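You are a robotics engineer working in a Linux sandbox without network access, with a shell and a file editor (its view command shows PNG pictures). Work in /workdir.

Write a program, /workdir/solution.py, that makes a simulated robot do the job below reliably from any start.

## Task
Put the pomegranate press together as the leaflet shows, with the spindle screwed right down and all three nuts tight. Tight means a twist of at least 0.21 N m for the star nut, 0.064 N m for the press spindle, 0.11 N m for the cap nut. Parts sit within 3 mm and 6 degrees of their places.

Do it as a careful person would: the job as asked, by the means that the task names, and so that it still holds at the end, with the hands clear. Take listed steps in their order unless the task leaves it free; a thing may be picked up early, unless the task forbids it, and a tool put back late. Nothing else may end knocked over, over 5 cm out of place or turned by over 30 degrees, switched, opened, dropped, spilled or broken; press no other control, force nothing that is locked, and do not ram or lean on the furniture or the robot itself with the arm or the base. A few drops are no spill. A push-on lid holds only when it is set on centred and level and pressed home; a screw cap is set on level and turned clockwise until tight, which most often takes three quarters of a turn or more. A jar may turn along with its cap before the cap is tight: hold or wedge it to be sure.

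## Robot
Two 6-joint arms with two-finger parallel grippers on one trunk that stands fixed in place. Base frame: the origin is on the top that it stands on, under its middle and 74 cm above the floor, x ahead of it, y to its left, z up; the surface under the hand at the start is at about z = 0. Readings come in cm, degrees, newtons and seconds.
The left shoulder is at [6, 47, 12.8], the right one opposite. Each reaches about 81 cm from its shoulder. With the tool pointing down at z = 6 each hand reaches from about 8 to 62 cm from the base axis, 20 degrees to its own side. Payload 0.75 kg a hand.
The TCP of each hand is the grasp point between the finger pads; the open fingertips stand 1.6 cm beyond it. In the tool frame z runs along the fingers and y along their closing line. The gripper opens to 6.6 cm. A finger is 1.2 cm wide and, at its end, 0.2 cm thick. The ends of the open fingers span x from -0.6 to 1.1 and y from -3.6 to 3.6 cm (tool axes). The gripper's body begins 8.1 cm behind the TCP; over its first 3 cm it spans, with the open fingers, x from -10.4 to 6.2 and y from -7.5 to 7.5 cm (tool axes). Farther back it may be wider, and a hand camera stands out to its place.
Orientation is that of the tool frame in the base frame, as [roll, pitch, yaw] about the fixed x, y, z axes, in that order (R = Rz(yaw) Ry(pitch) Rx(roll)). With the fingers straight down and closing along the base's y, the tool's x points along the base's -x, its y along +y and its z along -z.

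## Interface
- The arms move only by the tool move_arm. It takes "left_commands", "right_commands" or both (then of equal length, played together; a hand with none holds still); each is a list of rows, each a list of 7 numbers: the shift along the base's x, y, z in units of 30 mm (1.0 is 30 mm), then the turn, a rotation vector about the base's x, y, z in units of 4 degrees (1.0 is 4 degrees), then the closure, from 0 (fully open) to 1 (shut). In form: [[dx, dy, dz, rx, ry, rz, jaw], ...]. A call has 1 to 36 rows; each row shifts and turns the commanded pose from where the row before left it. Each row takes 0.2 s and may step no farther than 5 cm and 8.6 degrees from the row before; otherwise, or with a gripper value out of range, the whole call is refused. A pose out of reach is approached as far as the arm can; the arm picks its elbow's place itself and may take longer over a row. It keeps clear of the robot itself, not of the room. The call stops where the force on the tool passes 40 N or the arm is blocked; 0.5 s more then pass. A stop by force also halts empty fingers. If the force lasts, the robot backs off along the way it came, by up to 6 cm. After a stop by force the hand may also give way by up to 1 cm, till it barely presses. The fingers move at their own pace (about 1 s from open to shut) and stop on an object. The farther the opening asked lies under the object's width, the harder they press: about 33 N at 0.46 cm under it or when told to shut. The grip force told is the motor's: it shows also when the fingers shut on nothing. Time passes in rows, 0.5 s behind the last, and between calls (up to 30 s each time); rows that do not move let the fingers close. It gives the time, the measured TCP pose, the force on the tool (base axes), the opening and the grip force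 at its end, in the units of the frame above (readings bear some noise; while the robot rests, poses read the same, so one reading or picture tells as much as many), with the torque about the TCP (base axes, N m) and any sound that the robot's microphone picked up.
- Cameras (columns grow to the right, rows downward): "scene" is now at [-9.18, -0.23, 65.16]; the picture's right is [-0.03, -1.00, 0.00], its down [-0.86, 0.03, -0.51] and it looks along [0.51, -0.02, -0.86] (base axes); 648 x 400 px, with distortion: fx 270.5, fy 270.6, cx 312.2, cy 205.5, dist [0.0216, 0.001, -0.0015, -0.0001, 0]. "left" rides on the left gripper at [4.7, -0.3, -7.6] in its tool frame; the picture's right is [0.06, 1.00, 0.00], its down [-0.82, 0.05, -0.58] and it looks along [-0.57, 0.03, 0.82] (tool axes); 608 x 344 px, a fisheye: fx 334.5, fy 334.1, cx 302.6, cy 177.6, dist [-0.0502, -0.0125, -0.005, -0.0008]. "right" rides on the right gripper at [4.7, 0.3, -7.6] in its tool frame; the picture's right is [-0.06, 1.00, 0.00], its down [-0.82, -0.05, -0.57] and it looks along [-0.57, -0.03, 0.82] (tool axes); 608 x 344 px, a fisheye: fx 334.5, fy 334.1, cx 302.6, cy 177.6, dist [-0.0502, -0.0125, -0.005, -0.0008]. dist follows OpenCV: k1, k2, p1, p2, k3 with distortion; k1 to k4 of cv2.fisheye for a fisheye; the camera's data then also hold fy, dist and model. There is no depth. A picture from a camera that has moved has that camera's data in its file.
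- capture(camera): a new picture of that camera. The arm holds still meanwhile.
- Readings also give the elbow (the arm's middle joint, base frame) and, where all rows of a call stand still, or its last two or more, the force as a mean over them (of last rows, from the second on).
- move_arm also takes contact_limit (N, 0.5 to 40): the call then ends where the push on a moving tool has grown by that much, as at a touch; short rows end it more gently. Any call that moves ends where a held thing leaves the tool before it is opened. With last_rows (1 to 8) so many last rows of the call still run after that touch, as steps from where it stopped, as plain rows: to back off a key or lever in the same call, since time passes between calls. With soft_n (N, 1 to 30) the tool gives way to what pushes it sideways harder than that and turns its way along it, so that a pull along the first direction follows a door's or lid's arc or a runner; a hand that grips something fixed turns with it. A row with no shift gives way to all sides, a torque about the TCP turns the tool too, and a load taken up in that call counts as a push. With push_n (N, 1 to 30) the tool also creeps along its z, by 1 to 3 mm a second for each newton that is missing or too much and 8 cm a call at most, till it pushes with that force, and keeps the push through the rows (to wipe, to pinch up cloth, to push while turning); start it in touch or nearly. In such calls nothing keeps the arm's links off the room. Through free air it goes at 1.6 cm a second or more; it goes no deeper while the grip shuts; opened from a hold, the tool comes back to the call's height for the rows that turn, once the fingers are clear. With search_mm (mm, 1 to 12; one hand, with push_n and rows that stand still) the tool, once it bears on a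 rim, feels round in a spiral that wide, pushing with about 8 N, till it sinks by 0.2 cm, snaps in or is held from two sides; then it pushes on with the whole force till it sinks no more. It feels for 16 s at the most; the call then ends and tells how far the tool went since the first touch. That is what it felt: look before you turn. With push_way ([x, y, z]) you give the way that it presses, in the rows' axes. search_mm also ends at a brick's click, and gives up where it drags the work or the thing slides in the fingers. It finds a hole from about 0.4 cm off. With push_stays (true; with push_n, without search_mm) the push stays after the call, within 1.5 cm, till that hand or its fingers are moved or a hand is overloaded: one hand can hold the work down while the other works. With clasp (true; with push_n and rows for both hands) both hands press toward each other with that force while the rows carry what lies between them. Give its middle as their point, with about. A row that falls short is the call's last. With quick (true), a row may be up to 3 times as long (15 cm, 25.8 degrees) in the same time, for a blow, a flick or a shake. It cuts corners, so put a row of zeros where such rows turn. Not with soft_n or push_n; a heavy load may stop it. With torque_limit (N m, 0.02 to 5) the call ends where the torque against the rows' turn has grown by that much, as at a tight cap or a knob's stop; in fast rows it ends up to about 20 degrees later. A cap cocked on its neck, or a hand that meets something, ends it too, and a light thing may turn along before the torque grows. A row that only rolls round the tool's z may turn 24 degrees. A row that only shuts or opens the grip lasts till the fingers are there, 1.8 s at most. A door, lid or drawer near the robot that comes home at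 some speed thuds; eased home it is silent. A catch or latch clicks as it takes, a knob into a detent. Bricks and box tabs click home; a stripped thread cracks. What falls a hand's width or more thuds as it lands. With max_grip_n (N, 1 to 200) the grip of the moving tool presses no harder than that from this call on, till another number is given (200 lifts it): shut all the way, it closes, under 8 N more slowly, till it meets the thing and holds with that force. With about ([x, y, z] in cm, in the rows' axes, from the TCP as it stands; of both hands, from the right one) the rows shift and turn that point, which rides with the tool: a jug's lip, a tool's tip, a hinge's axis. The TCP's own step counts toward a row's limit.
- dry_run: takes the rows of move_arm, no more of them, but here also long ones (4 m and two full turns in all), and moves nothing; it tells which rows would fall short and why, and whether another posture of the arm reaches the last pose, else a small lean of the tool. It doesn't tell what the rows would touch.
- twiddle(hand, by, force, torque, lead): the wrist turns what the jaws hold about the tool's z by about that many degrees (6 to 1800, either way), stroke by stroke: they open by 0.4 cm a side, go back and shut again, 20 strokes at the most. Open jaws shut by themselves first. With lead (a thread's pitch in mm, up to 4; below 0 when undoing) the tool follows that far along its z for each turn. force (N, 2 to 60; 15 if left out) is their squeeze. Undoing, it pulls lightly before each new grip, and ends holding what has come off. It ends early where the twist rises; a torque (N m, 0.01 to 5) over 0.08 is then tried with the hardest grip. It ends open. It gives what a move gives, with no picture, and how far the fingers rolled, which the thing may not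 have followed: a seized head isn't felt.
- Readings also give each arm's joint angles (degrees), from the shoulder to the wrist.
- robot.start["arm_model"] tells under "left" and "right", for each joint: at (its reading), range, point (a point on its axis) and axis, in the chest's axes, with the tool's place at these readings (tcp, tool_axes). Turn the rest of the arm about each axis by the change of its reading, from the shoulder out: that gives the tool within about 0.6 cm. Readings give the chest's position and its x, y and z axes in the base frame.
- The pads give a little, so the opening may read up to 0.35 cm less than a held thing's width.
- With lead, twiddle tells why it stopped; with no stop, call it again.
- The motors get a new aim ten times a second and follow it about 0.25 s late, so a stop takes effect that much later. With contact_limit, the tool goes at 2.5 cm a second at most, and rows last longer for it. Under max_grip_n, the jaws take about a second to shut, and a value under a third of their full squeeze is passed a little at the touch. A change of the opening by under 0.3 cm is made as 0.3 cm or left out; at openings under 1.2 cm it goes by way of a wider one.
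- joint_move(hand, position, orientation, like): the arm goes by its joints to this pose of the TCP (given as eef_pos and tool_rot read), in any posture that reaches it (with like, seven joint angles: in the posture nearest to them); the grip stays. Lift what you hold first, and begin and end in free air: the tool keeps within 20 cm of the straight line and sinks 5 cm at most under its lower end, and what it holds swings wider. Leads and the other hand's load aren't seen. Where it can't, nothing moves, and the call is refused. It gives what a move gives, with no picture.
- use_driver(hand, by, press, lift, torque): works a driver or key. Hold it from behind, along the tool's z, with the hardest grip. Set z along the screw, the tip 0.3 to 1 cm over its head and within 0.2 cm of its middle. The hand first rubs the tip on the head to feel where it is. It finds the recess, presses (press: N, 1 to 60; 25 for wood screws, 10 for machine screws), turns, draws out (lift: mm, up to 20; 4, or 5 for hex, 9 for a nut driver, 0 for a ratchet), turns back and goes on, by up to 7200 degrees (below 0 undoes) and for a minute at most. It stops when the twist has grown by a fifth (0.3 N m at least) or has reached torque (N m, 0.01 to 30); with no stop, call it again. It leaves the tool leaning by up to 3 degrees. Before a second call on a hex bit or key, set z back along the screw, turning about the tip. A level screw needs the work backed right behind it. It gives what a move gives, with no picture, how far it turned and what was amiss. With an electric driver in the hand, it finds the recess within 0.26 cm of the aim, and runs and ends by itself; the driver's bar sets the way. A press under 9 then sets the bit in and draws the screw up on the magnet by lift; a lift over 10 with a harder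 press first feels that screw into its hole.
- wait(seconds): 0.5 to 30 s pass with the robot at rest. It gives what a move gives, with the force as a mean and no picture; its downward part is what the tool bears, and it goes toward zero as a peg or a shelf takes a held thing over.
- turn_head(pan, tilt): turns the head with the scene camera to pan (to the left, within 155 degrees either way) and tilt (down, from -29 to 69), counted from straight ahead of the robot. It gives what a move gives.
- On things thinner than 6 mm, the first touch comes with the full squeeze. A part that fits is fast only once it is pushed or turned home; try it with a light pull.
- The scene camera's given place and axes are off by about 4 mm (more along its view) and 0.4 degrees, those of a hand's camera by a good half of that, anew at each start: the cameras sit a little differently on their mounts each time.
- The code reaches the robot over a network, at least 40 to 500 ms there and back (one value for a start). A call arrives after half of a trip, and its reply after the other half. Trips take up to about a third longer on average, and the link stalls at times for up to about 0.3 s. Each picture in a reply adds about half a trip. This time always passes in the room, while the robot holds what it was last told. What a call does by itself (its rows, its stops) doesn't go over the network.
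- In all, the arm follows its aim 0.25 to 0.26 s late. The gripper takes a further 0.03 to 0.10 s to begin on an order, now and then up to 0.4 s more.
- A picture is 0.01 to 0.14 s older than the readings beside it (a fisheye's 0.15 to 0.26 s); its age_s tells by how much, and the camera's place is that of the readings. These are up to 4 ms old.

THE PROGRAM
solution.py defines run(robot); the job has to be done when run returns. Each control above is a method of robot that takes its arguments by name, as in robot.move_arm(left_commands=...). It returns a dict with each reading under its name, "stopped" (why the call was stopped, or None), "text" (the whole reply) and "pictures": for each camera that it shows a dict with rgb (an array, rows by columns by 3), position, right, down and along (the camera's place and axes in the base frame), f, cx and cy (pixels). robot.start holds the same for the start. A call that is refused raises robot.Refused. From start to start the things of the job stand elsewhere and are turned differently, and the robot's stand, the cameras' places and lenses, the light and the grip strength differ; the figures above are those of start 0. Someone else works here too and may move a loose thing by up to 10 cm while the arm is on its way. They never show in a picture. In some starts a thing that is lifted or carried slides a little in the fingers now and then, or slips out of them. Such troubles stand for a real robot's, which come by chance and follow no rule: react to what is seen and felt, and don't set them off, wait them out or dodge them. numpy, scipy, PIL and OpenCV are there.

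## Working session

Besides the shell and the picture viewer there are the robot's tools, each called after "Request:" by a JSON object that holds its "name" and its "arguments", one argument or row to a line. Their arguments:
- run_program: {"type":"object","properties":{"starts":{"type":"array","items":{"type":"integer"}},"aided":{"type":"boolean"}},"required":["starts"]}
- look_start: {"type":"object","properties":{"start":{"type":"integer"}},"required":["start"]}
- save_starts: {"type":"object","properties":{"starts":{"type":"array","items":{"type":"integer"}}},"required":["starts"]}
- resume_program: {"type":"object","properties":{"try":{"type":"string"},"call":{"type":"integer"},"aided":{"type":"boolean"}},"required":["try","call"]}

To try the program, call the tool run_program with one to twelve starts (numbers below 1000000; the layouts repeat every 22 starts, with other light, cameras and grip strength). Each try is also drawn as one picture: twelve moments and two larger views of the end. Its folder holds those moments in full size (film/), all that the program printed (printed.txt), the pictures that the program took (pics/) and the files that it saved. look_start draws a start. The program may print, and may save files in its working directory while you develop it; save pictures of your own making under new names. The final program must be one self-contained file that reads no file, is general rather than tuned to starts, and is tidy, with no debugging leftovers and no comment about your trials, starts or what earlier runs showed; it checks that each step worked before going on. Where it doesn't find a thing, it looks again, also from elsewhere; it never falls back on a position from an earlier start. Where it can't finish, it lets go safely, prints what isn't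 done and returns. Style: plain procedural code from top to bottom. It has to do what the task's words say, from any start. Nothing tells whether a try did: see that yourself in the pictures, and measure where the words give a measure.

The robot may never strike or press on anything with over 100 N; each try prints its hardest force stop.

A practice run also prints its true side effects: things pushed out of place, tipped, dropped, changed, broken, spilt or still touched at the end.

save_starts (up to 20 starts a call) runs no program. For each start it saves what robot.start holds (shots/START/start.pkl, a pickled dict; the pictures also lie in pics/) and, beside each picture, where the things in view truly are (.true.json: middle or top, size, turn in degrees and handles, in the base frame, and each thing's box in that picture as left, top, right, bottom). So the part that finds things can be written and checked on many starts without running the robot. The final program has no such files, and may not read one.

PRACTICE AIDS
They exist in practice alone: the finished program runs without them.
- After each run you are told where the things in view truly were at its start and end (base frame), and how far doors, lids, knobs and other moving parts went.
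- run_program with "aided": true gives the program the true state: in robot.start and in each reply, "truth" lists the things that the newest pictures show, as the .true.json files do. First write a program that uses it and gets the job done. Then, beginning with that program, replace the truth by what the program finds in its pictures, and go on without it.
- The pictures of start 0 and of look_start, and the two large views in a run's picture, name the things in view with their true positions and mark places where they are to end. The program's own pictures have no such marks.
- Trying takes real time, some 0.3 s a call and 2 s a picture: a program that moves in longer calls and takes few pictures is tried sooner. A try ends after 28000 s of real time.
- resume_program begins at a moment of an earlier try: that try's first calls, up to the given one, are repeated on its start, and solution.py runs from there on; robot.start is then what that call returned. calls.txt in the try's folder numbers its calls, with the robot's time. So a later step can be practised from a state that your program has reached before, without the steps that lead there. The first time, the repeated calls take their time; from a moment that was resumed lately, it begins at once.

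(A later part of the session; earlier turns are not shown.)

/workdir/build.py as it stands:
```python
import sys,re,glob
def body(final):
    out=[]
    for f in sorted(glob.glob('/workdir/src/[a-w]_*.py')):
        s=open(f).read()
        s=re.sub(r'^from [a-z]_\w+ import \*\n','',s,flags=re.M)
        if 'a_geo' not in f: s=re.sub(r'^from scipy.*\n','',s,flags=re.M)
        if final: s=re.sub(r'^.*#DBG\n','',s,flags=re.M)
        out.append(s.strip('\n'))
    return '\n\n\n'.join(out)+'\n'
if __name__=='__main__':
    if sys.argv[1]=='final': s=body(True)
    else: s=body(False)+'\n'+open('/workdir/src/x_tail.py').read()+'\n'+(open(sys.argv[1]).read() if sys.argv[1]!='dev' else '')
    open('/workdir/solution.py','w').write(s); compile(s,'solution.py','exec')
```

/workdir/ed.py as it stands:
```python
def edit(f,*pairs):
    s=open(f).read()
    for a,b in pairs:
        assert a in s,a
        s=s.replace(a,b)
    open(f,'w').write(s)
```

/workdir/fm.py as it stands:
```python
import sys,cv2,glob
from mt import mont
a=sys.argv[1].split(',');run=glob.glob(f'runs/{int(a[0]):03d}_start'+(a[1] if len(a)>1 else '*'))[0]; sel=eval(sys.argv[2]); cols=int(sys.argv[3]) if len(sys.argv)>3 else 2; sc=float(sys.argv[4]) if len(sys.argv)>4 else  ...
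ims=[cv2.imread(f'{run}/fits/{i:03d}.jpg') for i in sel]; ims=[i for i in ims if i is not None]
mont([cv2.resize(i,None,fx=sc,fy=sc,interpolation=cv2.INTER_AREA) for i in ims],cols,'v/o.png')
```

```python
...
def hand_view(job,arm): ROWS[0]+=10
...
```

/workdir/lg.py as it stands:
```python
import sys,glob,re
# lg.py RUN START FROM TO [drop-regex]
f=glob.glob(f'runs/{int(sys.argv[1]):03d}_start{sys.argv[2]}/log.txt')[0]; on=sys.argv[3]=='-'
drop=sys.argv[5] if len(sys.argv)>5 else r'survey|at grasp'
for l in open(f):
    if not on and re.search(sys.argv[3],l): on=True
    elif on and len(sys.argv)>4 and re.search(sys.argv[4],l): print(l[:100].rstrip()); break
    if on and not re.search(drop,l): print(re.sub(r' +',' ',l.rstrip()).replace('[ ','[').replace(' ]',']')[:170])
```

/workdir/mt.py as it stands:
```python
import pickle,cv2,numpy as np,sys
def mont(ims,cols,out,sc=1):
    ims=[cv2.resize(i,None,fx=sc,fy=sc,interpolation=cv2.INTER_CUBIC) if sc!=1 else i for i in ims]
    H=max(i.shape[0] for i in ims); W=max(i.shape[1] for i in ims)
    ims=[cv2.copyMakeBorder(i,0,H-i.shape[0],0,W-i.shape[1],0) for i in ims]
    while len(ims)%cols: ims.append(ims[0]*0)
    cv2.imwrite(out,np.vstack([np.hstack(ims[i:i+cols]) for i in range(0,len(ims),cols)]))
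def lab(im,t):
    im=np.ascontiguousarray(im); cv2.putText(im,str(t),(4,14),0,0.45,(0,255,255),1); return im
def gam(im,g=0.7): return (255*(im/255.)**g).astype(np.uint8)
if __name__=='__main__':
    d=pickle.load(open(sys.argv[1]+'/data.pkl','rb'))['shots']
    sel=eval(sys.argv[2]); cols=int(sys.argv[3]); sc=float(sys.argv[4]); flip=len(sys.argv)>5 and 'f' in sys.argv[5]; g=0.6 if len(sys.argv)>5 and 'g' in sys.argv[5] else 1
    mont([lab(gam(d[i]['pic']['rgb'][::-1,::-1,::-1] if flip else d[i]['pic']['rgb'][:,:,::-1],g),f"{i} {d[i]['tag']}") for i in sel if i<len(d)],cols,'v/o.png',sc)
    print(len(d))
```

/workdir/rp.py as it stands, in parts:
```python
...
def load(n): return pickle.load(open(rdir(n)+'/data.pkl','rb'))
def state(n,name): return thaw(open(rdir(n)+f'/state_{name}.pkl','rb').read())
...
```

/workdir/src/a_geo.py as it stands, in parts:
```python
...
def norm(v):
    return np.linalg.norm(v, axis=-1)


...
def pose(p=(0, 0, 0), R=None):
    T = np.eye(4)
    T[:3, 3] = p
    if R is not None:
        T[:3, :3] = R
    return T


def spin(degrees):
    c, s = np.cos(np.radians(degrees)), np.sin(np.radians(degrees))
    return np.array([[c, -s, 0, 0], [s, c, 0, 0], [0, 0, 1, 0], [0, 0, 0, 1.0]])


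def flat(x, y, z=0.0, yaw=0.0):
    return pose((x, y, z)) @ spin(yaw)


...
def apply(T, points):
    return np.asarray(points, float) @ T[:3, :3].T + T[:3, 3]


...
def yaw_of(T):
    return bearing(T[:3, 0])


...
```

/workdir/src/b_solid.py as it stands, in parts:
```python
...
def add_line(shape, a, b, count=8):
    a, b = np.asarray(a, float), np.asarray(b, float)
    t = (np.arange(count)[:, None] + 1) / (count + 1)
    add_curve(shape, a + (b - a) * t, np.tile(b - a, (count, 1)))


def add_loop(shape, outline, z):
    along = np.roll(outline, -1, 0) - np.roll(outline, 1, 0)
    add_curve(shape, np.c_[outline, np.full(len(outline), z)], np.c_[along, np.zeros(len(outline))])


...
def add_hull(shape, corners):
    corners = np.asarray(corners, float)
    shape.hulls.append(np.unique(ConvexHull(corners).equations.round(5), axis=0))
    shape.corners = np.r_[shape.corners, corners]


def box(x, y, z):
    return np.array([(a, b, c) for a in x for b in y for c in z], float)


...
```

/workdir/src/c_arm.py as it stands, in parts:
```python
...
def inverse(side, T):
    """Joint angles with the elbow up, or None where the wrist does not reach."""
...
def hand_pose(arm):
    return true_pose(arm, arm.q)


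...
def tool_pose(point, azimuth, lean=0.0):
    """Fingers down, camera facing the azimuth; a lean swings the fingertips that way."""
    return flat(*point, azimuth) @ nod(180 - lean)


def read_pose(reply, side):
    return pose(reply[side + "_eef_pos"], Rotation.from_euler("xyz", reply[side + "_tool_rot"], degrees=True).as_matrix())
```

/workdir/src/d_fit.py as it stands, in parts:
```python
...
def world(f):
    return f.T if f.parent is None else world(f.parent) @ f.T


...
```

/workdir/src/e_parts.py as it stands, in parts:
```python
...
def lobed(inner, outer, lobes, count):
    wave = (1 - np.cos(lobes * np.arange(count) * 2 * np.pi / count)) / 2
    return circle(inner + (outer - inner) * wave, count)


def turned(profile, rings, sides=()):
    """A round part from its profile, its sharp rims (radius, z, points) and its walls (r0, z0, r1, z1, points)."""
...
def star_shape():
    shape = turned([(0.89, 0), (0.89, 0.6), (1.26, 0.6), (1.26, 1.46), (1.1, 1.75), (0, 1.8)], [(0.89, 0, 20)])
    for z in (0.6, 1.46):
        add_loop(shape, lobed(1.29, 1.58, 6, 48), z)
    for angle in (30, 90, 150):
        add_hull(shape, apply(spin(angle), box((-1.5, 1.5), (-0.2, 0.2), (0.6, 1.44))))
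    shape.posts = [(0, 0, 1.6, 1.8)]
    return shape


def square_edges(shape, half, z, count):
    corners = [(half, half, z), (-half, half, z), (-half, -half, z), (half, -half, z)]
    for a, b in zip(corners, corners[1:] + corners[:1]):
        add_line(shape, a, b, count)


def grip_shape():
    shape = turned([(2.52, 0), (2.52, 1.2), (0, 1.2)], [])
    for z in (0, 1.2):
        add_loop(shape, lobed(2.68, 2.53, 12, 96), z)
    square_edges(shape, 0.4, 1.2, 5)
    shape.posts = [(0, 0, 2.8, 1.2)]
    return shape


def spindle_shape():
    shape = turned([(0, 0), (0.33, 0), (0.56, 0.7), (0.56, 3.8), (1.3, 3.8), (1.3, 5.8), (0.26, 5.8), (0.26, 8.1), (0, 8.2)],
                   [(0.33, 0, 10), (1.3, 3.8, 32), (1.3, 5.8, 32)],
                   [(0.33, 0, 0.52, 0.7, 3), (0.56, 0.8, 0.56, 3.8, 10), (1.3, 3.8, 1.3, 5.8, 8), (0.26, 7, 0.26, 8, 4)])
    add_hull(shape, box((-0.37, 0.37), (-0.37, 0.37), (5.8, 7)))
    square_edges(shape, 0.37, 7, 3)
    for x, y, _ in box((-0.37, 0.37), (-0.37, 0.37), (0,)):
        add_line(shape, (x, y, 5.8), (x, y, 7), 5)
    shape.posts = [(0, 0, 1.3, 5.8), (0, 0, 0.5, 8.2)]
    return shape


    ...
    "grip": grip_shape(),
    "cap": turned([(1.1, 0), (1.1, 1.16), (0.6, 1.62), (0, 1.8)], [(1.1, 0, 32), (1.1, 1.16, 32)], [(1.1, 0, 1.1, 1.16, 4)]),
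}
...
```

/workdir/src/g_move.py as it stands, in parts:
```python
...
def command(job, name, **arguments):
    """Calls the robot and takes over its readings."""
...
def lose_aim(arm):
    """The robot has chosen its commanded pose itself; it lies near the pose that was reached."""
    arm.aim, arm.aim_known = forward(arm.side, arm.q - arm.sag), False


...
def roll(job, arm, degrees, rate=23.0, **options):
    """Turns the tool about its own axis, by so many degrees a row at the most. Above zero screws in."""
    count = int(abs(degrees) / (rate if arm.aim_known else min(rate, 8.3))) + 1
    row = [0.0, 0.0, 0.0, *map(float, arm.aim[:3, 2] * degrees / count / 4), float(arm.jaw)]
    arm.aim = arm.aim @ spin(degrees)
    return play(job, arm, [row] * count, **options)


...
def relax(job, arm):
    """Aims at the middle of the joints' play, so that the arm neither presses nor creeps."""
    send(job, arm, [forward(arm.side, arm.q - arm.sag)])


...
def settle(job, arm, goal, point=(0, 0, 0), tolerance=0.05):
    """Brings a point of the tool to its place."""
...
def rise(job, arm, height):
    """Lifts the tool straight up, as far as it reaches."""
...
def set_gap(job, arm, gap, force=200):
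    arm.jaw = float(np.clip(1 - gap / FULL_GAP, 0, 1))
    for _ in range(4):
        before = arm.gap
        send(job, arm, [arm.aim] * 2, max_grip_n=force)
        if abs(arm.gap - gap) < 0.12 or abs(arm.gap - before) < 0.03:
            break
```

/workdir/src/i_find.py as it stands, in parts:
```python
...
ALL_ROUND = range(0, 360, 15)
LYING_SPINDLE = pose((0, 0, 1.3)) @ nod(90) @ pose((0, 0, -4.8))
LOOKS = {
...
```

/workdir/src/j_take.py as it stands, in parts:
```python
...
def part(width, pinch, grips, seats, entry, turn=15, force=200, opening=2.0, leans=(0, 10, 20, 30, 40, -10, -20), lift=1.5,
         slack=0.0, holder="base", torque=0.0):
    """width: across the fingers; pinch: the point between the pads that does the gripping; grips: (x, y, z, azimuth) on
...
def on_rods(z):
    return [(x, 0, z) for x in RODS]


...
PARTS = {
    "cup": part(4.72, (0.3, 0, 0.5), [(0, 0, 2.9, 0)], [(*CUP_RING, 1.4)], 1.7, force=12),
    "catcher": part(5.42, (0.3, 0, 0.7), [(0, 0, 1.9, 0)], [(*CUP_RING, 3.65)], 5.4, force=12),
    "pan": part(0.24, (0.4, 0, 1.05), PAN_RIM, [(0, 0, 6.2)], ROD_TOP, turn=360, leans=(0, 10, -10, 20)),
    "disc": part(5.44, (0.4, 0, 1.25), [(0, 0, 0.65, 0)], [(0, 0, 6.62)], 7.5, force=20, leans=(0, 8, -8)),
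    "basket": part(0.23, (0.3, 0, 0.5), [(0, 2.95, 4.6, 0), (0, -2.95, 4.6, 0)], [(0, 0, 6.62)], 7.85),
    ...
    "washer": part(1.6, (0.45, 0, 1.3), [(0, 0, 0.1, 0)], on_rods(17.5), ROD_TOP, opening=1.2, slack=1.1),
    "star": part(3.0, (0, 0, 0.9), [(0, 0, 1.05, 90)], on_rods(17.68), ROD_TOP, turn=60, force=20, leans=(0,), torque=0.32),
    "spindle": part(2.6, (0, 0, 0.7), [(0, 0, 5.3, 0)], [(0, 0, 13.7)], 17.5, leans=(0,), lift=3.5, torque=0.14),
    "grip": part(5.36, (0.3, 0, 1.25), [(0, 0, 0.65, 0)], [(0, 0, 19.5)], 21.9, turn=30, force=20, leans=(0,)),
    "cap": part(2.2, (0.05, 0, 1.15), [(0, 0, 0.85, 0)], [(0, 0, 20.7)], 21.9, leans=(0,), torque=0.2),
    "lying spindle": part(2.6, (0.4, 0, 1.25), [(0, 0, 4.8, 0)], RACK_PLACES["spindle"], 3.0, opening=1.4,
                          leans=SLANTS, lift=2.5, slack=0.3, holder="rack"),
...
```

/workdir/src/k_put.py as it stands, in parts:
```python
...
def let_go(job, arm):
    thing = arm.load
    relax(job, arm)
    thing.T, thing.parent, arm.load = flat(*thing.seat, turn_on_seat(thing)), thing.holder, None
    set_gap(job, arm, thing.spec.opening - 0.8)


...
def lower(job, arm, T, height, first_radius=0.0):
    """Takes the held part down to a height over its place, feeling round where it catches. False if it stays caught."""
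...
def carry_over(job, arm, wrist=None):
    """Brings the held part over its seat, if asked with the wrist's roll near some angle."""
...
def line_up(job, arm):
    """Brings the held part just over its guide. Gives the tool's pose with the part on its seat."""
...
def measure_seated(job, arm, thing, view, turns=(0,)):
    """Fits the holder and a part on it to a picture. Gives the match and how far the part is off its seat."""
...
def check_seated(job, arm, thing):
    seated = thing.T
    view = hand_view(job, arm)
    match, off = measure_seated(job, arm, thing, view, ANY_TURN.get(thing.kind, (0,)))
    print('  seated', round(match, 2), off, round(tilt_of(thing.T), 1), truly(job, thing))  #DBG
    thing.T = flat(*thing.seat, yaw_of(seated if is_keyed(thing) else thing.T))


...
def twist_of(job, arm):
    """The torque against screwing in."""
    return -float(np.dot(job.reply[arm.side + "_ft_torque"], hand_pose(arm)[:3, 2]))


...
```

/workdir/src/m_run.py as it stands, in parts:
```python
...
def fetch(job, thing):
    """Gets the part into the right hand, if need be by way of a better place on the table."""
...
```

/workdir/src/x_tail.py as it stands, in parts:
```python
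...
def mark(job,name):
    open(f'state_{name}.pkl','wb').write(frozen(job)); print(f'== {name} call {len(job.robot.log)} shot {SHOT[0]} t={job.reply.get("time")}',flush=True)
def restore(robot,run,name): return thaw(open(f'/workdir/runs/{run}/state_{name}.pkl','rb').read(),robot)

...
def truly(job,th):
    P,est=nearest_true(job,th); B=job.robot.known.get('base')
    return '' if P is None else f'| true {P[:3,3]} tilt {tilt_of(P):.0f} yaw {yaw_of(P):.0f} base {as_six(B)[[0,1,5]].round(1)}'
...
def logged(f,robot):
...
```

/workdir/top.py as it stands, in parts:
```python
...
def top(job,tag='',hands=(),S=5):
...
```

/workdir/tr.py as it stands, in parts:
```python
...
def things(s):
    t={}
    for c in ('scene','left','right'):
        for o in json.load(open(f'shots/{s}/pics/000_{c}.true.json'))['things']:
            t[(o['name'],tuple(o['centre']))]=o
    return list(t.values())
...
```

```bash
cd /workdir && python - <<'E'
from ed import edit
edit('src/e_parts.py',
('''    shape = turned([(0.89, 0), (0.89, 0.6), (1.26, 0.6), (1.26, 1.46), (1.1, 1.75), (0, 1.8)], [(0.89, 0, 20)])
    for z in (0.6, 1.46):
        add_loop(shape, lobed(1.29, 1.58, 6, 48), z)
    for angle in (30, 90, 150):
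        add_hull(shape, apply(spin(angle), box((-1.5, 1.5), (-0.2, 0.2), (0.6, 1.44))))''',
'''    shape = turned([(0.89, 0), (0.89, 0.7), (1.27, 0.7), (1.27, 1.59), (1.0, 1.72), (0, 1.8)], [(0.89, 0, 20)])
    for z in (0.7, 1.59):
        add_loop(shape, lobed(1.3, 1.6, 6, 48), z)
    for angle in (30, 90, 150):
        add_hull(shape, apply(spin(angle), box((-1.52, 1.52), (-0.2, 0.2), (0.7, 1.57))))'''),
('''    shape = turned([(2.52, 0), (2.52, 1.2), (0, 1.2)], [])
    for z in (0, 1.2):
        add_loop(shape, lobed(2.68, 2.53, 12, 96), z)
    square_edges(shape, 0.4, 1.2, 5)
    shape.posts = [(0, 0, 2.8, 1.2)]''',
'''    shape = turned([(2.6, 0), (2.69, 0.16), (2.69, 0.96), (2.56, 1.2), (0, 1.2)], [])
    for z in (0.16, 0.96):
        add_loop(shape, lobed(2.88, 2.715, 12, 96), z)
    square_edges(shape, 0.4, 1.2, 8)
    shape.posts = [(0, 0, 2.88, 1.2)]'''),
('''    shape = turned([(0, 0), (0.33, 0), (0.56, 0.7), (0.56, 3.8), (1.3, 3.8), (1.3, 5.8), (0.26, 5.8), (0.26, 8.1), (0, 8.2)],
                   [(0.33, 0, 10), (1.3, 3.8, 32), (1.3, 5.8, 32)],
                   [(0.33, 0, 0.52, 0.7, 3), (0.56, 0.8, 0.56, 3.8, 10), (1.3, 3.8, 1.3, 5.8, 8), (0.26, 7, 0.26, 8, 4)])
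    add_hull(shape, box((-0.37, 0.37), (-0.37, 0.37), (5.8, 7)))
    square_edges(shape, 0.37, 7, 3)
    for x, y, _ in box((-0.37, 0.37), (-0.37, 0.37), (0,)):
        add_line(shape, (x, y, 5.8), (x, y, 7), 5)
    shape.posts = [(0, 0, 1.3, 5.8), (0, 0, 0.5, 8.2)]''',
'''    shape = turned([(0, 0), (0.33, 0), (0.56, 0.7), (0.56, 4), (1.31, 4), (1.31, 5.94), (0.3, 6), (0.3, 8.1), (0, 8.2)],
                   [(0.33, 0, 10), (1.31, 4, 32), (1.31, 5.94, 32), (0.2, 8.2, 14)],
                   [(0.33, 0, 0.52, 0.7, 3), (0.56, 0.8, 0.56, 4, 10), (1.31, 4, 1.31, 5.94, 8), (0.3, 7.2, 0.3, 8, 5)])
    add_hull(shape, box((-0.38, 0.38), (-0.38, 0.38), (6, 7.2)))
    for z in (6, 7.2):
        square_edges(shape, 0.38, z, 3)
    for x, y, _ in box((-0.38, 0.38), (-0.38, 0.38), (0,)):
        add_line(shape, (x, y, 6), (x, y, 7.2), 5)
    shape.posts = [(0, 0, 1.3, 6), (0, 0, 0.5, 8.2)]'''),
('''turned([(1.1, 0), (1.1, 1.16), (0.6, 1.62), (0, 1.8)], [(1.1, 0, 32), (1.1, 1.16, 32)], [(1.1, 0, 1.1, 1.16, 4)])''',
 '''turned([(1.1, 0), (1.1, 1.3), (0.6, 1.65), (0, 1.8)], [(1.1, 0, 32), (1.1, 1.3, 32)], [(1.1, 0, 1.1, 1.3, 4)])'''))
edit('src/i_find.py',('pose((0, 0, -4.8))','pose((0, 0, -5))'))
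edit('src/j_take.py',('on_rods(17.68)','on_rods(17.7)'),('[(0, 0, 13.7)]','[(0, 0, 13.8)]'),('[(0, 0, 19.5)], 21.9','[(0, 0, 19.8)], 22.0'),('[(0, 0, 20.7)], 21.9','[(0, 0, 21.0)], 22.0'),('"grip": part(5.36','"grip": part(5.6'),('[(0, 0, 4.8, 0)]','[(0, 0, 4.9, 0)]'))
E
cat > e5.py <<'E'
def tru(job,arm,thing,tag=''):
    hand_view(job,arm); r=job.reply
    print('   ',tag,'q6',round(arm.q[5],1),'gap',arm.gap,'twist',round(twist_of(job,arm),2),r['right_force'],truly(job,thing),'t',r['time'])
def start_on(job,arm,thing):
    fetch(job,thing); carry_over(job,arm,wrist=0); T=line_up(job,arm)
    ok=lower(job,arm,T,thing.depth-.85,.12); tru(job,arm,thing,'lowered')
    let_go(job,arm); set_gap(job,arm,4.2); tru(job,arm,thing,'released')
    thing.T=flat(*thing.seat[:2],18.5,yaw_of(thing.T))
    m,off=measure_seated(job,arm,thing,hand_view(job,arm),(-20,0,20)); print('   seen',m,off)
    p=world(thing)[:3,3]; T=tool_pose((p[0],p[1],19.5),yaw_of(hand_pose(arm))+180)
    settle(job,arm,T,(0,0,.5),.05); relax(job,arm); tru(job,arm,thing,'centred')
def exp(robot):
    job=restore(robot,'021_start83','washer 2'); arm=job.arms['right']
    for t in job.things.values():
        if hasattr(t,'spec'): t.spec=PARTS[t.kind]
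    thing=job.things['star 1']; start_on(job,arm,thing)
    for k in range(4):
        r=command(job,'twiddle',hand='right',by=900,force=5,torque=.3,lead=1.25); print([l for l in r['text'].split('\n') if not l.startswith(('left','right_','chest','head','time'))],r['stopped'])
        tru(job,arm,thing,'twiddled')
    lose_aim(arm); arm.jaw=1-arm.gap/6.6
    set_gap(job,arm,4.2); rise(job,arm,3); check_seated(job,arm,thing); mark(job,'s1')
    thing=job.things['star 2']; start_on(job,arm,thing)
    for k in range(10):
        roll(job,arm,-150-arm.q[5]); set_gap(job,arm,0,3); g=arm.gap; f=job.reply['right_finger_force']
        ok=roll(job,arm,150-arm.q[5],torque_limit=.06); tru(job,arm,thing,f'stroke {g} {f} {ok}'); set_gap(job,arm,3.9,3)
        if not ok: break
    for k in range(5):
        set_gap(job,arm,4.2); roll(job,arm,-30-arm.q[5]); tru(job,arm,thing,'open'); set_gap(job,arm,0); tw=[]
        for j in range(4+3*k):
            roll(job,arm,3); tw.append(round(twist_of(job,arm),2))
        print('   twists',tw); tru(job,arm,thing,'held')
    set_gap(job,arm,4.2); tru(job,arm,thing,'open'); rise(job,arm,3)
def run(robot): logged(exp,robot)
E
python build.py e5.py
```

```text
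(no output)
```

Request:
{"name": "resume_program", "arguments": {
  "try": "021_start83",
  "call": 458,
  "aided": true
}}

```text
start 83: the program ran to its end; ended at 1556 s after 237 calls; force stops 0; side effects: none; picture: runs/022_start83/film.png
truly, at the start (base frame, cm): press base middle [32.1, -15.0, 9.5], turned -90.0 degrees; juice cup middle [55.1, -22.6, 2.0], turned 33.0 degrees; seed catcher middle [45.5, -18.4, 1.0], turned 102.0 degrees; juice pan middle [36.6, 8.6, 0.8], turned 53.0 degrees; drain disc middle [37.7, 29.1, 0.6], turned 152.0 degrees; press basket middle [14.1, -7.4, 2.8], turned 9.0 degrees; press plunger middle [17.8, 7.1, 2.9], turned -91.0 degrees; spacer tube middle [50.7, -30.2, 5.3], turned -96.0 degrees; spacer tube middle [50.2, -35.2, 5.3], turned -96.0 degrees; crossbar middle [34.8, -39.5, 0.9], turned -88.0 degrees; washer middle [49.0, -46.0, 1.7], turned -96.0 degrees; hand grip middle [22.6, -32.5, 0.6], turned -131.0 degrees; star nut middle [41.7, -31.8, 0.9], turned 79.0 degrees; star nut middle [35.7, -27.8, 0.9], turned 95.0 degrees; press spindle middle [49.6, -40.7, 4.9], turned -96.0 degrees; cap nut middle [14.0, -32.7, 0.9], turned -106.0 degrees
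truly, at the end (base frame, cm): press base middle [32.9, -15.5, 9.5], turned -84.0 degrees; juice cup middle [27.9, -16.0, 3.4], turned -96.0 degrees; seed catcher middle [27.9, -16.0, 4.7], turned -16.0 degrees; juice pan middle [34.6, -15.2, 7.0], turned -84.0 degrees; drain disc middle [36.2, -15.1, 7.2], turned -155.0 degrees; press basket middle [36.1, -15.1, 9.4], turned 77.0 degrees; press plunger middle [36.1, -15.1, 10.7], turned -85.0 degrees; spacer tube middle [35.6, -8.4, 11.2], turned 73.0 degrees; spacer tube middle [36.9, -21.8, 11.2], turned 177.0 degrees; crossbar middle [36.2, -15.0, 16.7], turned -85.0 degrees; hand grip middle [22.6, -32.5, 0.6], turned -131.0 degrees; star nut middle [35.5, -8.3, 19.3], turned 122.0 degrees; star nut middle [36.9, -21.9, 18.6], turned 6.0 degrees; press spindle middle [49.6, -40.7, 4.9], turned -96.0 degrees; cap nut middle [14.0, -32.7, 0.9], turned -106.0 degrees; glazed scallop middle [27.4, 47.2, 1.4], turned 90.0 degrees
['== s1 call 49 shot 13 t=1255.4'] []
```

```bash
cd /workdir; cut -c1-330 runs/022_start83/log.txt
```

```text
  grasp 2.91
  look 0.47 0.89 [ 0.06 -0.16  0.06] 11
  look 0.48 0.82 [-0.04  0.01  0.01] 0
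  look 0.37 0.66 [-0.   -0.02 -0.02] 0
  at grasp [0.28 0.07 0.11] [ 0.25 -0.11 -0.1   0.31 -0.63  0.05]
  gap 3.0 20.9
  line up 0.48 0.48 [-0.02 -0.    0.9   0.27  0.77  0.21]
  est-true (mid) [ 0.07 -0.    0.1 ] tilt 0.3 0.0 yaw 
   down 0.45 0.12 1.15 [-0.11 -0.05] [-1.2, -1.7, 6.6]
   down 0.45 0.22 0.92 [-0.01  0.  ] [-5.1, -5.5, 3.1]
   down 0.45 0.35 0.78 [-0.1  -0.08] [-0.9, -1.1, 5.0]
    lowered q6 6.4 gap 2.97 twist -0.04 [-0.9, -1.1, 5.0] | true [-6.8  0.  18.5] tilt 0 yaw 53 base [ 35.5 -15.  -90. ] t 1159.8
    released q6 6.4 gap 4.17 twist -0.04 [0.3, 0.0, -0.8] | true [-6.8  0.  18.5] tilt 0 yaw 55 base [ 35.5 -15.  -90. ] t 1163.6
   seen 0.4622416812686224 [ 0.01 -0.08  0.87]
    centred q6 6.6 gap 4.17 twist -0.0 [2.5, 5.0, 2.9] | true [-6.8  0.  18.5] tilt 0 yaw 55 base [ 35.5 -15.  -90. ] t 1168.8
  !! 39 twiddle the twist at the wrist rose to the torque asked for []
['fingers rolled: 233.0', 'strokes: 5', 'stopped: the twist at the wrist rose to the torque asked for'] the twist at the wrist rose to the torque asked for
    twiddled q6 147.3 gap 6.39 twist 0.04 [-4.4, -4.9, -3.0] | true [-6.8  0.  18.4] tilt 0 yaw -153 base [ 35.5 -15.  -90. ] t 1211.5
  !! 41 twiddle the force on the tool changed by as much as was asked; the commanded pose is now the measured one []
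['stopped: the force on the tool changed by as much as was asked; the commanded pose is now the measured one', 'fingers rolled: 0.0', 'strokes: 0'] the force on the tool changed by as much as was asked; the commanded pose is now the measured one
    twiddled q6 111.9 gap 6.6 twist -0.01 [-4.0, -3.5, -4.9] | true [-6.8  0.  18.4] tilt 0 yaw -153 base [ 35.5 -15.  -90. ] t 1242.1
  !! 43 twiddle the jaws are shut, and hold nothing []
['fingers rolled: 0.0', 'strokes: 0', 'stopped: the jaws are shut, and hold nothing'] the jaws are shut, and hold nothing
    twiddled q6 111.9 gap 0.0 twist 0.02 [4.8, 6.8, 1.2] | true [-6.8  0.  18.4] tilt 0 yaw -153 base [ 35.5 -15.  -90. ] t 1248.5
  !! 45 twiddle the jaws are shut, and hold nothing []
['fingers rolled: 0.0', 'strokes: 0', 'stopped: the jaws are shut, and hold nothing'] the jaws are shut, and hold nothing
    twiddled q6 111.9 gap 0.0 twist -0.03 [3.9, 5.2, 1.6] | true [-6.8  0.  18.4] tilt 0 yaw -153 base [ 35.5 -15.  -90. ] t 1251.0
  seated 0.49 [ 0.04 -0.02  0.84] 0.1 | true [-6.8  0.  18.4] tilt 0 yaw -153 base [ 35.5 -15.  -90. ]
== s1 call 49 shot 13 t=1255.4
  grasp -9
  handover right 1.24 [ 38.5 -31.5]
  look 0.5 0.93 [-0.11 -0.1   0.05] -15
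  look 0.48 0.84 [-0.01  0.03  0.  ] 0
  look 0.48 0.76 [ 0.01 -0.   -0.03] 0
  at grasp [0.07 0.17 0.02] [ 0.18 -0.    0.05 -0.15  0.44 -0.04]
  gap 3.0 20.9
  look 0.48 0.69 [-0.17  0.06  0.04] 0
  look 0.49 0.9 [-0.06 -0.05  0.04] 0
  look 0.42 0.77 [ 0.07  0.03 -0.03] 0
  at grasp [0.04 0.21 0.04] [ 0.14 -0.11 -0.03  0.04  0.4  -0.  ]
  gap 3.0 20.3
  line up 0.49 0.44 [ 0.02 -0.    0.91 -0.2   0.66  0.01]
  est-true (mid) [0.14 0.09 0.08] tilt 0.3 0.0 yaw 
   down 0.45 0.12 0.87 [-0.04  0.14] [-5.2, -5.1, 8.6]
    lowered q6 -4.7 gap 3.0 twist -0.0 [-5.2, -5.1, 8.6] | true [ 6.8  0.  18.5] tilt 0 yaw 106 base [ 35.5 -15.  -90. ] t 1354.2
    released q6 -4.7 gap 4.2 twist -0.01 [0.9, -0.8, -0.2] | true [ 6.8  0.  18.5] tilt 0 yaw 106 base [ 35.5 -15.  -90. ] t 1358.2
   seen 0.44636294445374525 [0.08 0.03 0.85]
    centred q6 -5.0 gap 4.2 twist -0.03 [0.1, 0.5, 0.0] | true [ 6.8  0.  18.5] tilt 0 yaw 106 base [ 35.5 -15.  -90. ] t 1368.4
    stroke 2.76 3.3 True q6 149.6 gap 2.76 twist 0.06 [-1.6, -1.1, -0.3] | true [ 6.8  0.  18.4] tilt 0 yaw 178 base [ 35.5 -15.  -90. ] t 1379.0
    stroke 2.76 3.8 True q6 150.0 gap 2.76 twist 0.04 [1.0, 0.6, 1.6] | true [ 6.8  0.  18.3] tilt 0 yaw -122 base [ 35.5 -15.  -90. ] t 1393.3
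    stroke 2.79 3.2 True q6 149.9 gap 2.79 twist 0.03 [0.1, -0.1, 1.9] | true [ 6.8  0.  18.2] tilt 0 yaw -61 base [ 35.5 -15.  -90. ] t 1407.3
    stroke 2.82 3.4 True q6 149.8 gap 2.82 twist 0.03 [-3.2, -1.9, 0.9] | true [ 6.8  0.  18.1] tilt 0 yaw 0 base [ 35.5 -15.  -90. ] t 1419.7
    stroke 2.88 2.6 True q6 149.8 gap 2.91 twist 0.05 [1.3, -0.1, -1.3] | true [ 6.8  0.  18. ] tilt 0 yaw 64 base [ 35.5 -15.  -90. ] t 1432.1
    stroke 3.09 2.4 True q6 150.0 gap 3.06 twist 0.05 [2.2, 0.9, 2.5] | true [ 6.8  0.  17.9] tilt 0 yaw 152 base [ 35.5 -15.  -90. ] t 1446.0
    stroke 3.03 1.4 True q6 150.0 gap 3.03 twist 0.03 [-1.5, -1.8, 0.7] | true [ 6.8  0.  17.8] tilt 0 yaw -147 base [ 35.5 -15.  -90. ] t 1459.9
    stroke 3.03 3.0 False q6 99.4 gap 3.09 twist -0.06 [0.3, 0.9, -0.5] | true [ 6.8  0.  17.7] tilt 0 yaw 117 base [ 35.5 -15.  -90. ] t 1472.9
    open q6 -29.8 gap 4.17 twist -0.06 [1.4, 0.5, 1.8] | true [ 6.8  0.  17.7] tilt 0 yaw 117 base [ 35.5 -15.  -90. ] t 1479.5
   twists [0.14, 0.15, 0.23, 0.19]
    held q6 -19.1 gap 2.91 twist 0.19 [-1.4, 2.0, 1.3] | true [ 6.8  0.  17.7] tilt 0 yaw 106 base [ 35.5 -15.  -90. ] t 1485.9
    open q6 -29.6 gap 4.2 twist -0.03 [-1.2, 0.5, 0.4] | true [ 6.8  0.  17.7] tilt 0 yaw 106 base [ 35.5 -15.  -90. ] t 1488.6
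   twists [0.14, 0.12, 0.18, 0.24, 0.24, 0.27, 0.29]
    held q6 -10.3 gap 2.91 twist 0.29 [-7.6, -1.9, -1.3] | true [ 6.8  0.  17.7] tilt 0 yaw 99 base [ 35.5 -15.  -90. ] t 1497.6
    open q6 -28.6 gap 4.23 twist 0.02 [-1.7, -1.5, -1.8] | true [ 6.8  0.  17.7] tilt 0 yaw 99 base [ 35.5 -15.  -90. ] t 1500.9
   twists [0.06, 0.13, 0.13, 0.14, 0.19, 0.27, 0.29, 0.35, 0.36, 0.35]
    held q6 0.0 gap 2.94 twist 0.35 [-4.6, -2.0, -0.8] | true [ 6.8  0.  17.7] tilt 0 yaw 94 base [ 35.5 -15.  -90. ] t 1512.8
    open q6 -29.5 gap 4.23 twist -0.01 [-0.6, 0.9, -0.2] | true [ 6.8  0.  17.7] tilt 0 yaw 94 base [ 35.5 -15.  -90. ] t 1515.9
   twists [0.36, 0.36, 0.24, 0.29, 0.22, 0.37, 0.41, 0.15, 0.19, 0.12, 0.27, 0.17, 0.26]
    held q6 8.0 gap 2.82 twist 0.26 [-7.5, -3.3, 4.8] | true [ 6.76 -0.02 17.7 ] tilt 0 yaw 92 base [ 35.6 -15.  -89. ] t 1530.5
    open q6 -29.9 gap 4.2 twist -0.01 [-0.9, -1.2, -1.1] | true [ 6.76  0.08 17.7 ] tilt 0 yaw 92 base [ 35.6 -15.  -89. ] t 1533.9
   twists [0.26, 0.25, 0.27, 0.28, 0.36, 0.28, 0.37, 0.2, 0.4, 0.12, 0.13, 0.22, 0.27, 0.29, 0.18, -0.06]
    held q6 17.7 gap 2.04 twist -0.06 [-6.4, -5.4, 0.7] | true [ 6.79  0.01 17.7 ] tilt 0 yaw 90 base [ 36.2 -15.1 -84. ] t 1551.1
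    open q6 17.8 gap 4.23 twist 0.0 [-0.8, -1.2, -1.0] | true [ 6.78 -0.09 17.7 ] tilt 0 yaw 90 base [ 36.3 -15.1 -84. ] t 1552.9
```

```bash
cd /workdir && cat top.py | head -40; python lg.py 21 73 '== spindle' 'XXX' 'survey' | head -12; python lg.py 21 75 '== star 2' 'XXX' 'survey' | head -8;  python lg.py 21 66 '== star 2' 'XXX' 'survey' | head -14; python - <<'E'
from rp import *
L=load((22,83))['log']
for i,(n,kw,r) in enumerate(L):
    if r.get('stopped') and 'torque grew' in r['stopped']:
        for j in range(i-1,i+6):
            if 'right_joint angles' in L[j][2]: print(j,L[j][0],inverse('right',read_pose(L[j][2],'right')).round(2),L[j][2]['right_eef_pos'])
print(L[i][2]['text'])
print(state((22,83),'s1').arms['right'].sag,state((21,83),'washer 2').arms['right'].sag,state((21,83),'washer 2').arms['right'].play)
E
```

```text
from ghost import *
def G(k,n): return thaw(open(f'v/g{k}_{n}.pkl','rb').read())
def top(job,tag='',hands=(),S=5):
    im=np.full((int(85*S),int(125*S),3),255,np.uint8); px=lambda p:(int((50-p[1])*S),int((77-p[0])*S))
    posts=[(p,(200,200,200)) for p in ROBOT_POSTS]+[(p,(0,160,255)) for p in job.clutter]+[(p,(0,0,255) if t is getattr(job,'cur',None) else (255,0,0) if t.parent is None else (0,140,0)) for t in job.things.values() if t.seen for p in posts_of(t)]
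    for p,c in sorted(posts,key=lambda a:a[0][3]): cv2.circle(im,px(p),max(1,int(p[2]*S)),c,1 if p[3]<8 else 2)
    for t in job.things.values():
        if t.seen and t.parent is None and t.kind not in('washer',): cv2.putText(im,t.name[:6],px(world(t)[:3,3]),0,.35,(0,0,0),1)
    for T in hands:
        for b in apply(T,hand_balls(4)[:,:3]): cv2.circle(im,px(b),1,(255,0,255),-1)
    cv2.line(im,px((0,job.edge)),px((75,job.edge)),(0,0,0)); cv2.putText(im,str(tag),(4,16),0,.6,(0,0,0),1); return im
if __name__=='__main__':
    L=eval(sys.argv[1]); ims=[top(G(*a),a,S=4) for a in L]
    while len(ims)%3: ims.append(ims[0]*0)
    cv2.imwrite('v/o.png',np.vstack([np.hstack(ims[i:i+3]) for i in range(0,len(ims),3)]))
== spindle call 804 shot 144 t=1844.2
 grasp -9
 handover right 1.38 [14.5 -12.]
 look 0.42 0.37 [-0.02 -0.05 -0.17] 0
Trouble: the grip can't be taken that way.
 grasp -9
 handover right 1.39 [14.5 -12.]
 look 0.44 0.37 [0.01 -0.07 -0.19] 1
Trouble: the grip can't be taken that way.
 grasp -9
 handover right 1.39 [14.5 -12.]
 look 0.44 0.36 [-0.01 -0.05 -0.18] 0
== star 2 call 572 shot 106 t=1220.5
 grasp 0.94
 look 0.27 0.47 [-0.6 0.07 -0.01] 105
Trouble: the spindle can't be taken that way.
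 grasp -9
 handover right -9 None
Trouble: the spindle can't be taken.
 grasp -9
== star 2 call 976 shot 122 t=1822.7
 grasp 0.09
 handover right 0.32 [9.1 -16.16]
 look 0.37 0.61 [0.65 0.28 0.02] 0
 look 0.34 0.5 [-0.06 -0.01 0.05] 5
 look 0.34 0.44 [0.03 0.03 0.07] -2
 at grasp [-0.02 -0.09 -0.1] [-0.09 -0.06 -0. 0.28 -0.1 0.06]
 gap 2.48 33.0
 !! 991 move_arm stopped in row 9 (right hand): the held thing left the tool; the commanded pose is now the measured one []
Trouble: spindle slipped out of the fingers.
 sweep ['spindle'] {}
 sweep ['spindle'] {'spindle': 0.13}
 grasp -9
 handover left -9 None
150 move_arm [  40.88    5.23   89.86   -0.12   83.71 -149.81] [35.5, -21.52, 19.51]
151 move_arm [40.59  5.18 90.11 -0.43 83.97 99.83] [35.55, -21.88, 19.41]
153 move_arm [40.5   5.19 90.08 -0.43 83.99 99.34] [35.59, -21.92, 19.42]
154 move_arm [40.51  5.22 90.08 -0.44 83.86 99.35] [35.63, -21.89, 19.4]
155 move_arm [ 40.48   5.1   90.27  -0.57  83.61 -29.66] [35.67, -21.94, 19.38]
time: 1555.7
left_eef_pos: [27.37, 53.95, 27.59]
left_tool_rot: [-179.6, 3.3, -160.8]
left_force: [0.4, -0.4, -0.2]
left_ft_torque: [0.0, 0.04, 0.01]
left_finger_gap: 6.6
left_finger_force: 0.1
left_joint angles: [-18.4, -26.8, 0.0, 106.6, 0.4, 96.8, 0.9]
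left_elbow: [-1.81, 44.4, 42.3]
right_eef_pos: [35.54, -22.07, 22.21]
right_tool_rot: [-179.7, 0.7, -156.9]
right_force: [-3.4, -3.1, -3.3]
right_ft_torque: [0.07, -0.13, 0.0]
right_finger_gap: 4.23
right_finger_force: 0.1
right_joint angles: [40.4, 4.8, 0.0, 85.2, -0.5, 89.5, 17.3]
right_elbow: [12.4, -41.49, 42.19]
right joints allow a turn about the tool's z of: [150.0, -190.0]
chest position: [0.02, -0.03, 12.8]
chest axes: [[1.0, 0.0, 0.0], [0.0, 1.0, 0.0], [0.0, 0.0, 1.0]]
head pan, tilt: [0.0, 56.0]
[-0.02  1.07  0.06 -0.02  0.17  0.02] [-0.02  1.17  0.58 -0.03 -0.05  0.02] [0.17 0.87 0.41 0.16 0.25 0.28]
```

```bash
cd /workdir && python - <<'E'
from rp import *
L=load((22,83))['log']; p=None
for j in range(100,162):
    n,kw,r=L[j]
    if 'right_eef_pos' in r and n=='move_arm':
        rows=np.array(kw['right_commands']); q=inverse('right',read_pose(r,'right'))
        print(j,len(rows),'jaw',round(rows[-1,6],2),'turn',round(norm(rows[:,3:6].sum(0))*4),q.round(2),r['right_eef_pos'],r['right_finger_gap'],r['right_force'],r['right_ft_torque'][2])
E
```

```text
100 5 jaw 0.36 turn 1 [40.96  5.32 89.96  0.09 83.73 -4.95] [35.39, -21.45, 19.4] 4.2 [1.0, 0.0, 0.0] 0.01
101 5 jaw 0.36 turn 0 [40.96  5.31 89.94  0.09 83.75 -4.95] [35.39, -21.45, 19.41] 4.2 [-0.8, -1.2, -1.0] 0.0
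102 5 jaw 0.36 turn 0 [40.96  5.31 89.92  0.09 83.77 -4.95] [35.39, -21.45, 19.42] 4.2 [0.7, 0.4, -0.4] -0.01
103 5 jaw 0.36 turn 0 [40.96  5.29 89.97  0.09 83.74 -4.95] [35.38, -21.46, 19.41] 4.2 [3.3, 1.8, 2.4] -0.01
104 1 jaw 0.36 turn 0 [40.96  5.29 89.97  0.09 83.74 -4.95] [35.38, -21.46, 19.41] 4.2 [0.1, 0.5, 0.0] -0.03
106 7 jaw 0.36 turn 145 [  40.97    5.28   89.96    0.11   83.76 -149.15] [35.37, -21.45, 19.42] 4.2 [-0.7, -1.0, -0.9] 0.01
107 2 jaw 1.0 turn 0 [  40.81    5.32   89.87    0.03   83.86 -149.9 ] [35.46, -21.55, 19.44] 2.76 [0.5, -0.3, 0.1] 0.01
108 2 jaw 1.0 turn 0 [  40.81    5.32   89.87    0.03   83.86 -149.9 ] [35.46, -21.55, 19.44] 2.76 [1.0, -0.2, 0.1] 0.01
109 14 jaw 1.0 turn 300 [ 40.8    5.32  89.95   0.19  84.03 149.28] [35.36, -21.57, 19.4] 2.76 [-1.6, -1.1, -0.3] 0.06
111 2 jaw 0.41 turn 0 [ 40.83   5.34  89.89  -0.03  83.83 149.94] [35.47, -21.55, 19.42] 3.87 [2.6, 2.7, 0.5] -0.03
112 14 jaw 0.41 turn 300 [  40.83    5.33   89.86   -0.02   83.78 -149.77] [35.49, -21.53, 19.44] 3.87 [1.9, 0.8, 1.0] 0.0
113 2 jaw 1.0 turn 0 [  40.82    5.33   89.86   -0.01   83.78 -150.18] [35.49, -21.53, 19.44] 2.76 [2.5, 2.2, 2.8] -0.03
114 2 jaw 1.0 turn 0 [  40.82    5.33   89.88   -0.01   83.76 -150.18] [35.49, -21.53, 19.43] 2.76 [1.3, 2.8, 3.1] 0.0
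115 14 jaw 1.0 turn 300 [ 40.94   5.24  90.06  -0.03  83.76 149.64] [35.38, -21.53, 19.4] 2.76 [1.0, 0.6, 1.6] 0.04
117 2 jaw 0.41 turn 0 [ 40.95   5.25  90.03  -0.03  83.78 149.86] [35.38, -21.52, 19.41] 3.87 [1.7, 0.2, -1.0] -0.03
118 14 jaw 0.41 turn 300 [  40.95    5.27   89.94    0.01   83.85 -148.86] [35.38, -21.5, 19.44] 3.87 [0.6, -0.2, 0.1] -0.01
119 2 jaw 1.0 turn 0 [  40.88    5.23   89.99   -0.11   83.8  -149.81] [35.43, -21.57, 19.44] 2.79 [1.4, 0.5, 1.5] 0.02
120 2 jaw 1.0 turn 0 [  40.88    5.27   89.97   -0.11   83.77 -149.82] [35.45, -21.56, 19.42] 2.79 [1.2, -0.7, 0.7] -0.03
121 14 jaw 1.0 turn 300 [ 40.97   5.28  90.04  -0.07  83.82 149.38] [35.37, -21.53, 19.38] 2.79 [0.1, -0.1, 1.9] 0.03
123 2 jaw 0.41 turn 0 [ 40.96   5.27  90.06  -0.04  83.73 150.17] [35.38, -21.51, 19.38] 3.9 [0.3, 0.1, -0.5] -0.02
124 14 jaw 0.41 turn 300 [  41.      5.25   90.      0.02   83.8  -149.11] [35.35, -21.48, 19.42] 3.9 [-0.5, 0.1, -1.0] 0.02
125 2 jaw 1.0 turn 0 [  40.94    5.25   89.98   -0.05   83.87 -149.96] [35.38, -21.54, 19.43] 2.82 [0.0, -1.0, -0.6] 0.0
126 2 jaw 1.0 turn 0 [  40.94    5.25   89.98   -0.05   83.87 -149.96] [35.38, -21.54, 19.43] 2.82 [0.1, 0.0, -0.7] 0.03
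127 14 jaw 1.0 turn 300 [ 40.88   5.24  90.12   0.02  83.83 149.08] [35.36, -21.58, 19.36] 2.82 [-3.2, -1.9, 0.9] 0.03
129 2 jaw 0.41 turn 0 [ 40.89   5.28  90.04   0.01  83.87 149.6 ] [35.37, -21.56, 19.38] 3.93 [-2.9, -2.3, -2.2] 0.04
130 14 jaw 0.41 turn 300 [  40.91    5.26   89.97    0.1    83.77 -148.81] [35.39, -21.49, 19.43] 3.93 [0.6, -0.3, 0.8] 0.01
131 2 jaw 1.0 turn 0 [  40.87    5.22   90.     -0.03   83.75 -149.54] [35.43, -21.55, 19.44] 2.88 [-0.5, -1.8, 0.4] 0.01
132 2 jaw 1.0 turn 0 [  40.87    5.22   90.     -0.03   83.75 -149.54] [35.43, -21.55, 19.44] 2.88 [-1.5, -1.8, 0.4] 0.0
133 14 jaw 1.0 turn 300 [ 40.92   5.21  90.21  -0.03  83.64 149.53] [35.37, -21.55, 19.34] 2.91 [1.3, -0.1, -1.3] 0.05
135 2 jaw 0.41 turn 0 [ 41.13   5.24  90.11   0.15  83.81 149.71] [35.23, -21.41, 19.37] 3.9 [-0.9, -1.3, -1.9] -0.04
136 14 jaw 0.41 turn 300 [  41.07    5.25   90.06   -0.     83.52 -148.94] [35.38, -21.4, 19.39] 3.9 [1.6, 1.3, 1.4] -0.01
137 2 jaw 1.0 turn 0 [  40.88    5.26   90.06   -0.21   83.52 -149.7 ] [35.51, -21.55, 19.38] 3.09 [3.8, 0.2, 3.0] -0.03
138 2 jaw 1.0 turn 0 [  40.89    5.25   90.08   -0.21   83.52 -149.69] [35.5, -21.55, 19.38] 3.09 [4.0, 1.1, 3.3] -0.02
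139 14 jaw 1.0 turn 300 [ 40.98   5.21  90.18  -0.06  83.54 149.69] [35.39, -21.5, 19.36] 3.06 [2.2, 0.9, 2.5] 0.05
141 2 jaw 0.41 turn 0 [ 40.99   5.19  90.2   -0.07  83.53 149.9 ] [35.38, -21.5, 19.36] 3.93 [1.5, 0.3, 0.4] -0.03
142 14 jaw 0.41 turn 300 [  40.99    5.16   89.97   -0.05   83.62 -149.11] [35.42, -21.46, 19.5] 3.93 [1.6, 1.9, 1.5] 0.0
143 2 jaw 1.0 turn 0 [  40.81    5.22   89.93   -0.08   83.51 -149.89] [35.55, -21.52, 19.48] 3.03 [2.7, -0.1, 0.6] -0.01
144 2 jaw 1.0 turn 0 [  40.81    5.22   89.93   -0.08   83.51 -149.89] [35.55, -21.52, 19.48] 3.03 [2.8, 0.7, 0.7] -0.04
145 14 jaw 1.0 turn 300 [ 41.02   5.18  89.98  -0.06  83.76 149.53] [35.37, -21.48, 19.48] 3.03 [-1.5, -1.8, 0.7] 0.03
147 2 jaw 0.41 turn 0 [ 41.02   5.23  89.88  -0.07  83.81 149.84] [35.39, -21.46, 19.5] 3.96 [-1.2, -1.5, -0.6] -0.04
148 14 jaw 0.41 turn 300 [  40.99    5.21   89.88   -0.05   83.65 -149.01] [35.44, -21.44, 19.51] 3.96 [2.1, 1.3, 2.3] 0.01
149 2 jaw 1.0 turn 0 [  40.95    5.21   89.89   -0.26   83.66 -149.73] [35.5, -21.52, 19.51] 3.03 [0.8, -0.8, -0.7] -0.01
150 2 jaw 1.0 turn 0 [  40.88    5.23   89.86   -0.12   83.71 -149.81] [35.5, -21.52, 19.51] 3.03 [1.1, -1.1, -0.2] 0.04
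151 14 jaw 1.0 turn 300 [40.59  5.18 90.11 -0.43 83.97 99.83] [35.55, -21.88, 19.41] 3.09 [0.3, 0.9, -0.5] -0.06
153 2 jaw 0.41 turn 0 [40.5   5.19 90.08 -0.43 83.99 99.34] [35.59, -21.92, 19.42] 3.87 [-0.2, -1.0, -0.1] 0.0
154 2 jaw 0.36 turn 0 [40.51  5.22 90.08 -0.44 83.86 99.35] [35.63, -21.89, 19.4] 4.17 [2.0, 2.2, 1.2] -0.01
155 16 jaw 0.36 turn 129 [ 40.48   5.1   90.27  -0.57  83.61 -29.66] [35.67, -21.94, 19.38] 4.17 [1.4, 0.5, 1.8] -0.06
157 2 jaw 1.0 turn 0 [ 40.84   5.17  90.32   0.05  83.62 -29.97] [35.36, -21.6, 19.31] 2.91 [-0.2, 4.3, 4.6] 0.0
158 2 jaw 1.0 turn 0 [ 40.88   5.14  90.36  -0.03  83.56 -29.91] [35.36, -21.6, 19.31] 2.91 [0.1, 3.7, 4.5] 0.04
159 1 jaw 1.0 turn 3 [ 40.85   5.17  90.32   0.02  83.62 -27.74] [35.36, -21.6, 19.31] 2.91 [-2.4, 2.8, 1.1] 0.14
160 1 jaw 1.0 turn 3 [ 40.88   5.17  90.32  -0.03  83.62 -24.82] [35.36, -21.6, 19.31] 2.91 [-1.5, 2.2, 0.8] 0.15
161 1 jaw 1.0 turn 3 [ 40.91   5.11  90.4   -0.04  83.51 -21.59] [35.35, -21.59, 19.31] 2.91 [0.4, 3.1, 2.4] 0.23
```

```bash
cd /workdir && python - <<'E'
import sys; sys.argv=['x','[]']
from top import *
ims=[]
for k,n,c in ((73,'spindle','grip'),(75,'star 2','spindle'),(66,'star 2','spindle')):
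    j=state((21,k),n); j.cur=j.things[c]; ims.append(top(j,(k,c),S=4))
cv2.imwrite('v/a.png',np.hstack(ims))
E
python fm.py 21,73 '[145]' 1 .55; cp v/o.png v/b.png; python fm.py 21,75 '[107]' 1 .55; cp v/o.png v/c.png;  python fm.py 21,66 '[125]' 1 .55; python - <<'E'
import cv2,numpy as np
a=cv2.imread('/workdir/v/a.png'); b=np.hstack([cv2.imread(f'/workdir/v/{x}.png') for x in 'bco']); b=cv2.resize(b,(a.shape[1],b.shape[0])); cv2.imwrite('/workdir/v/o.png',np.vstack([a,b]))
E
```

```text
(no output)
```

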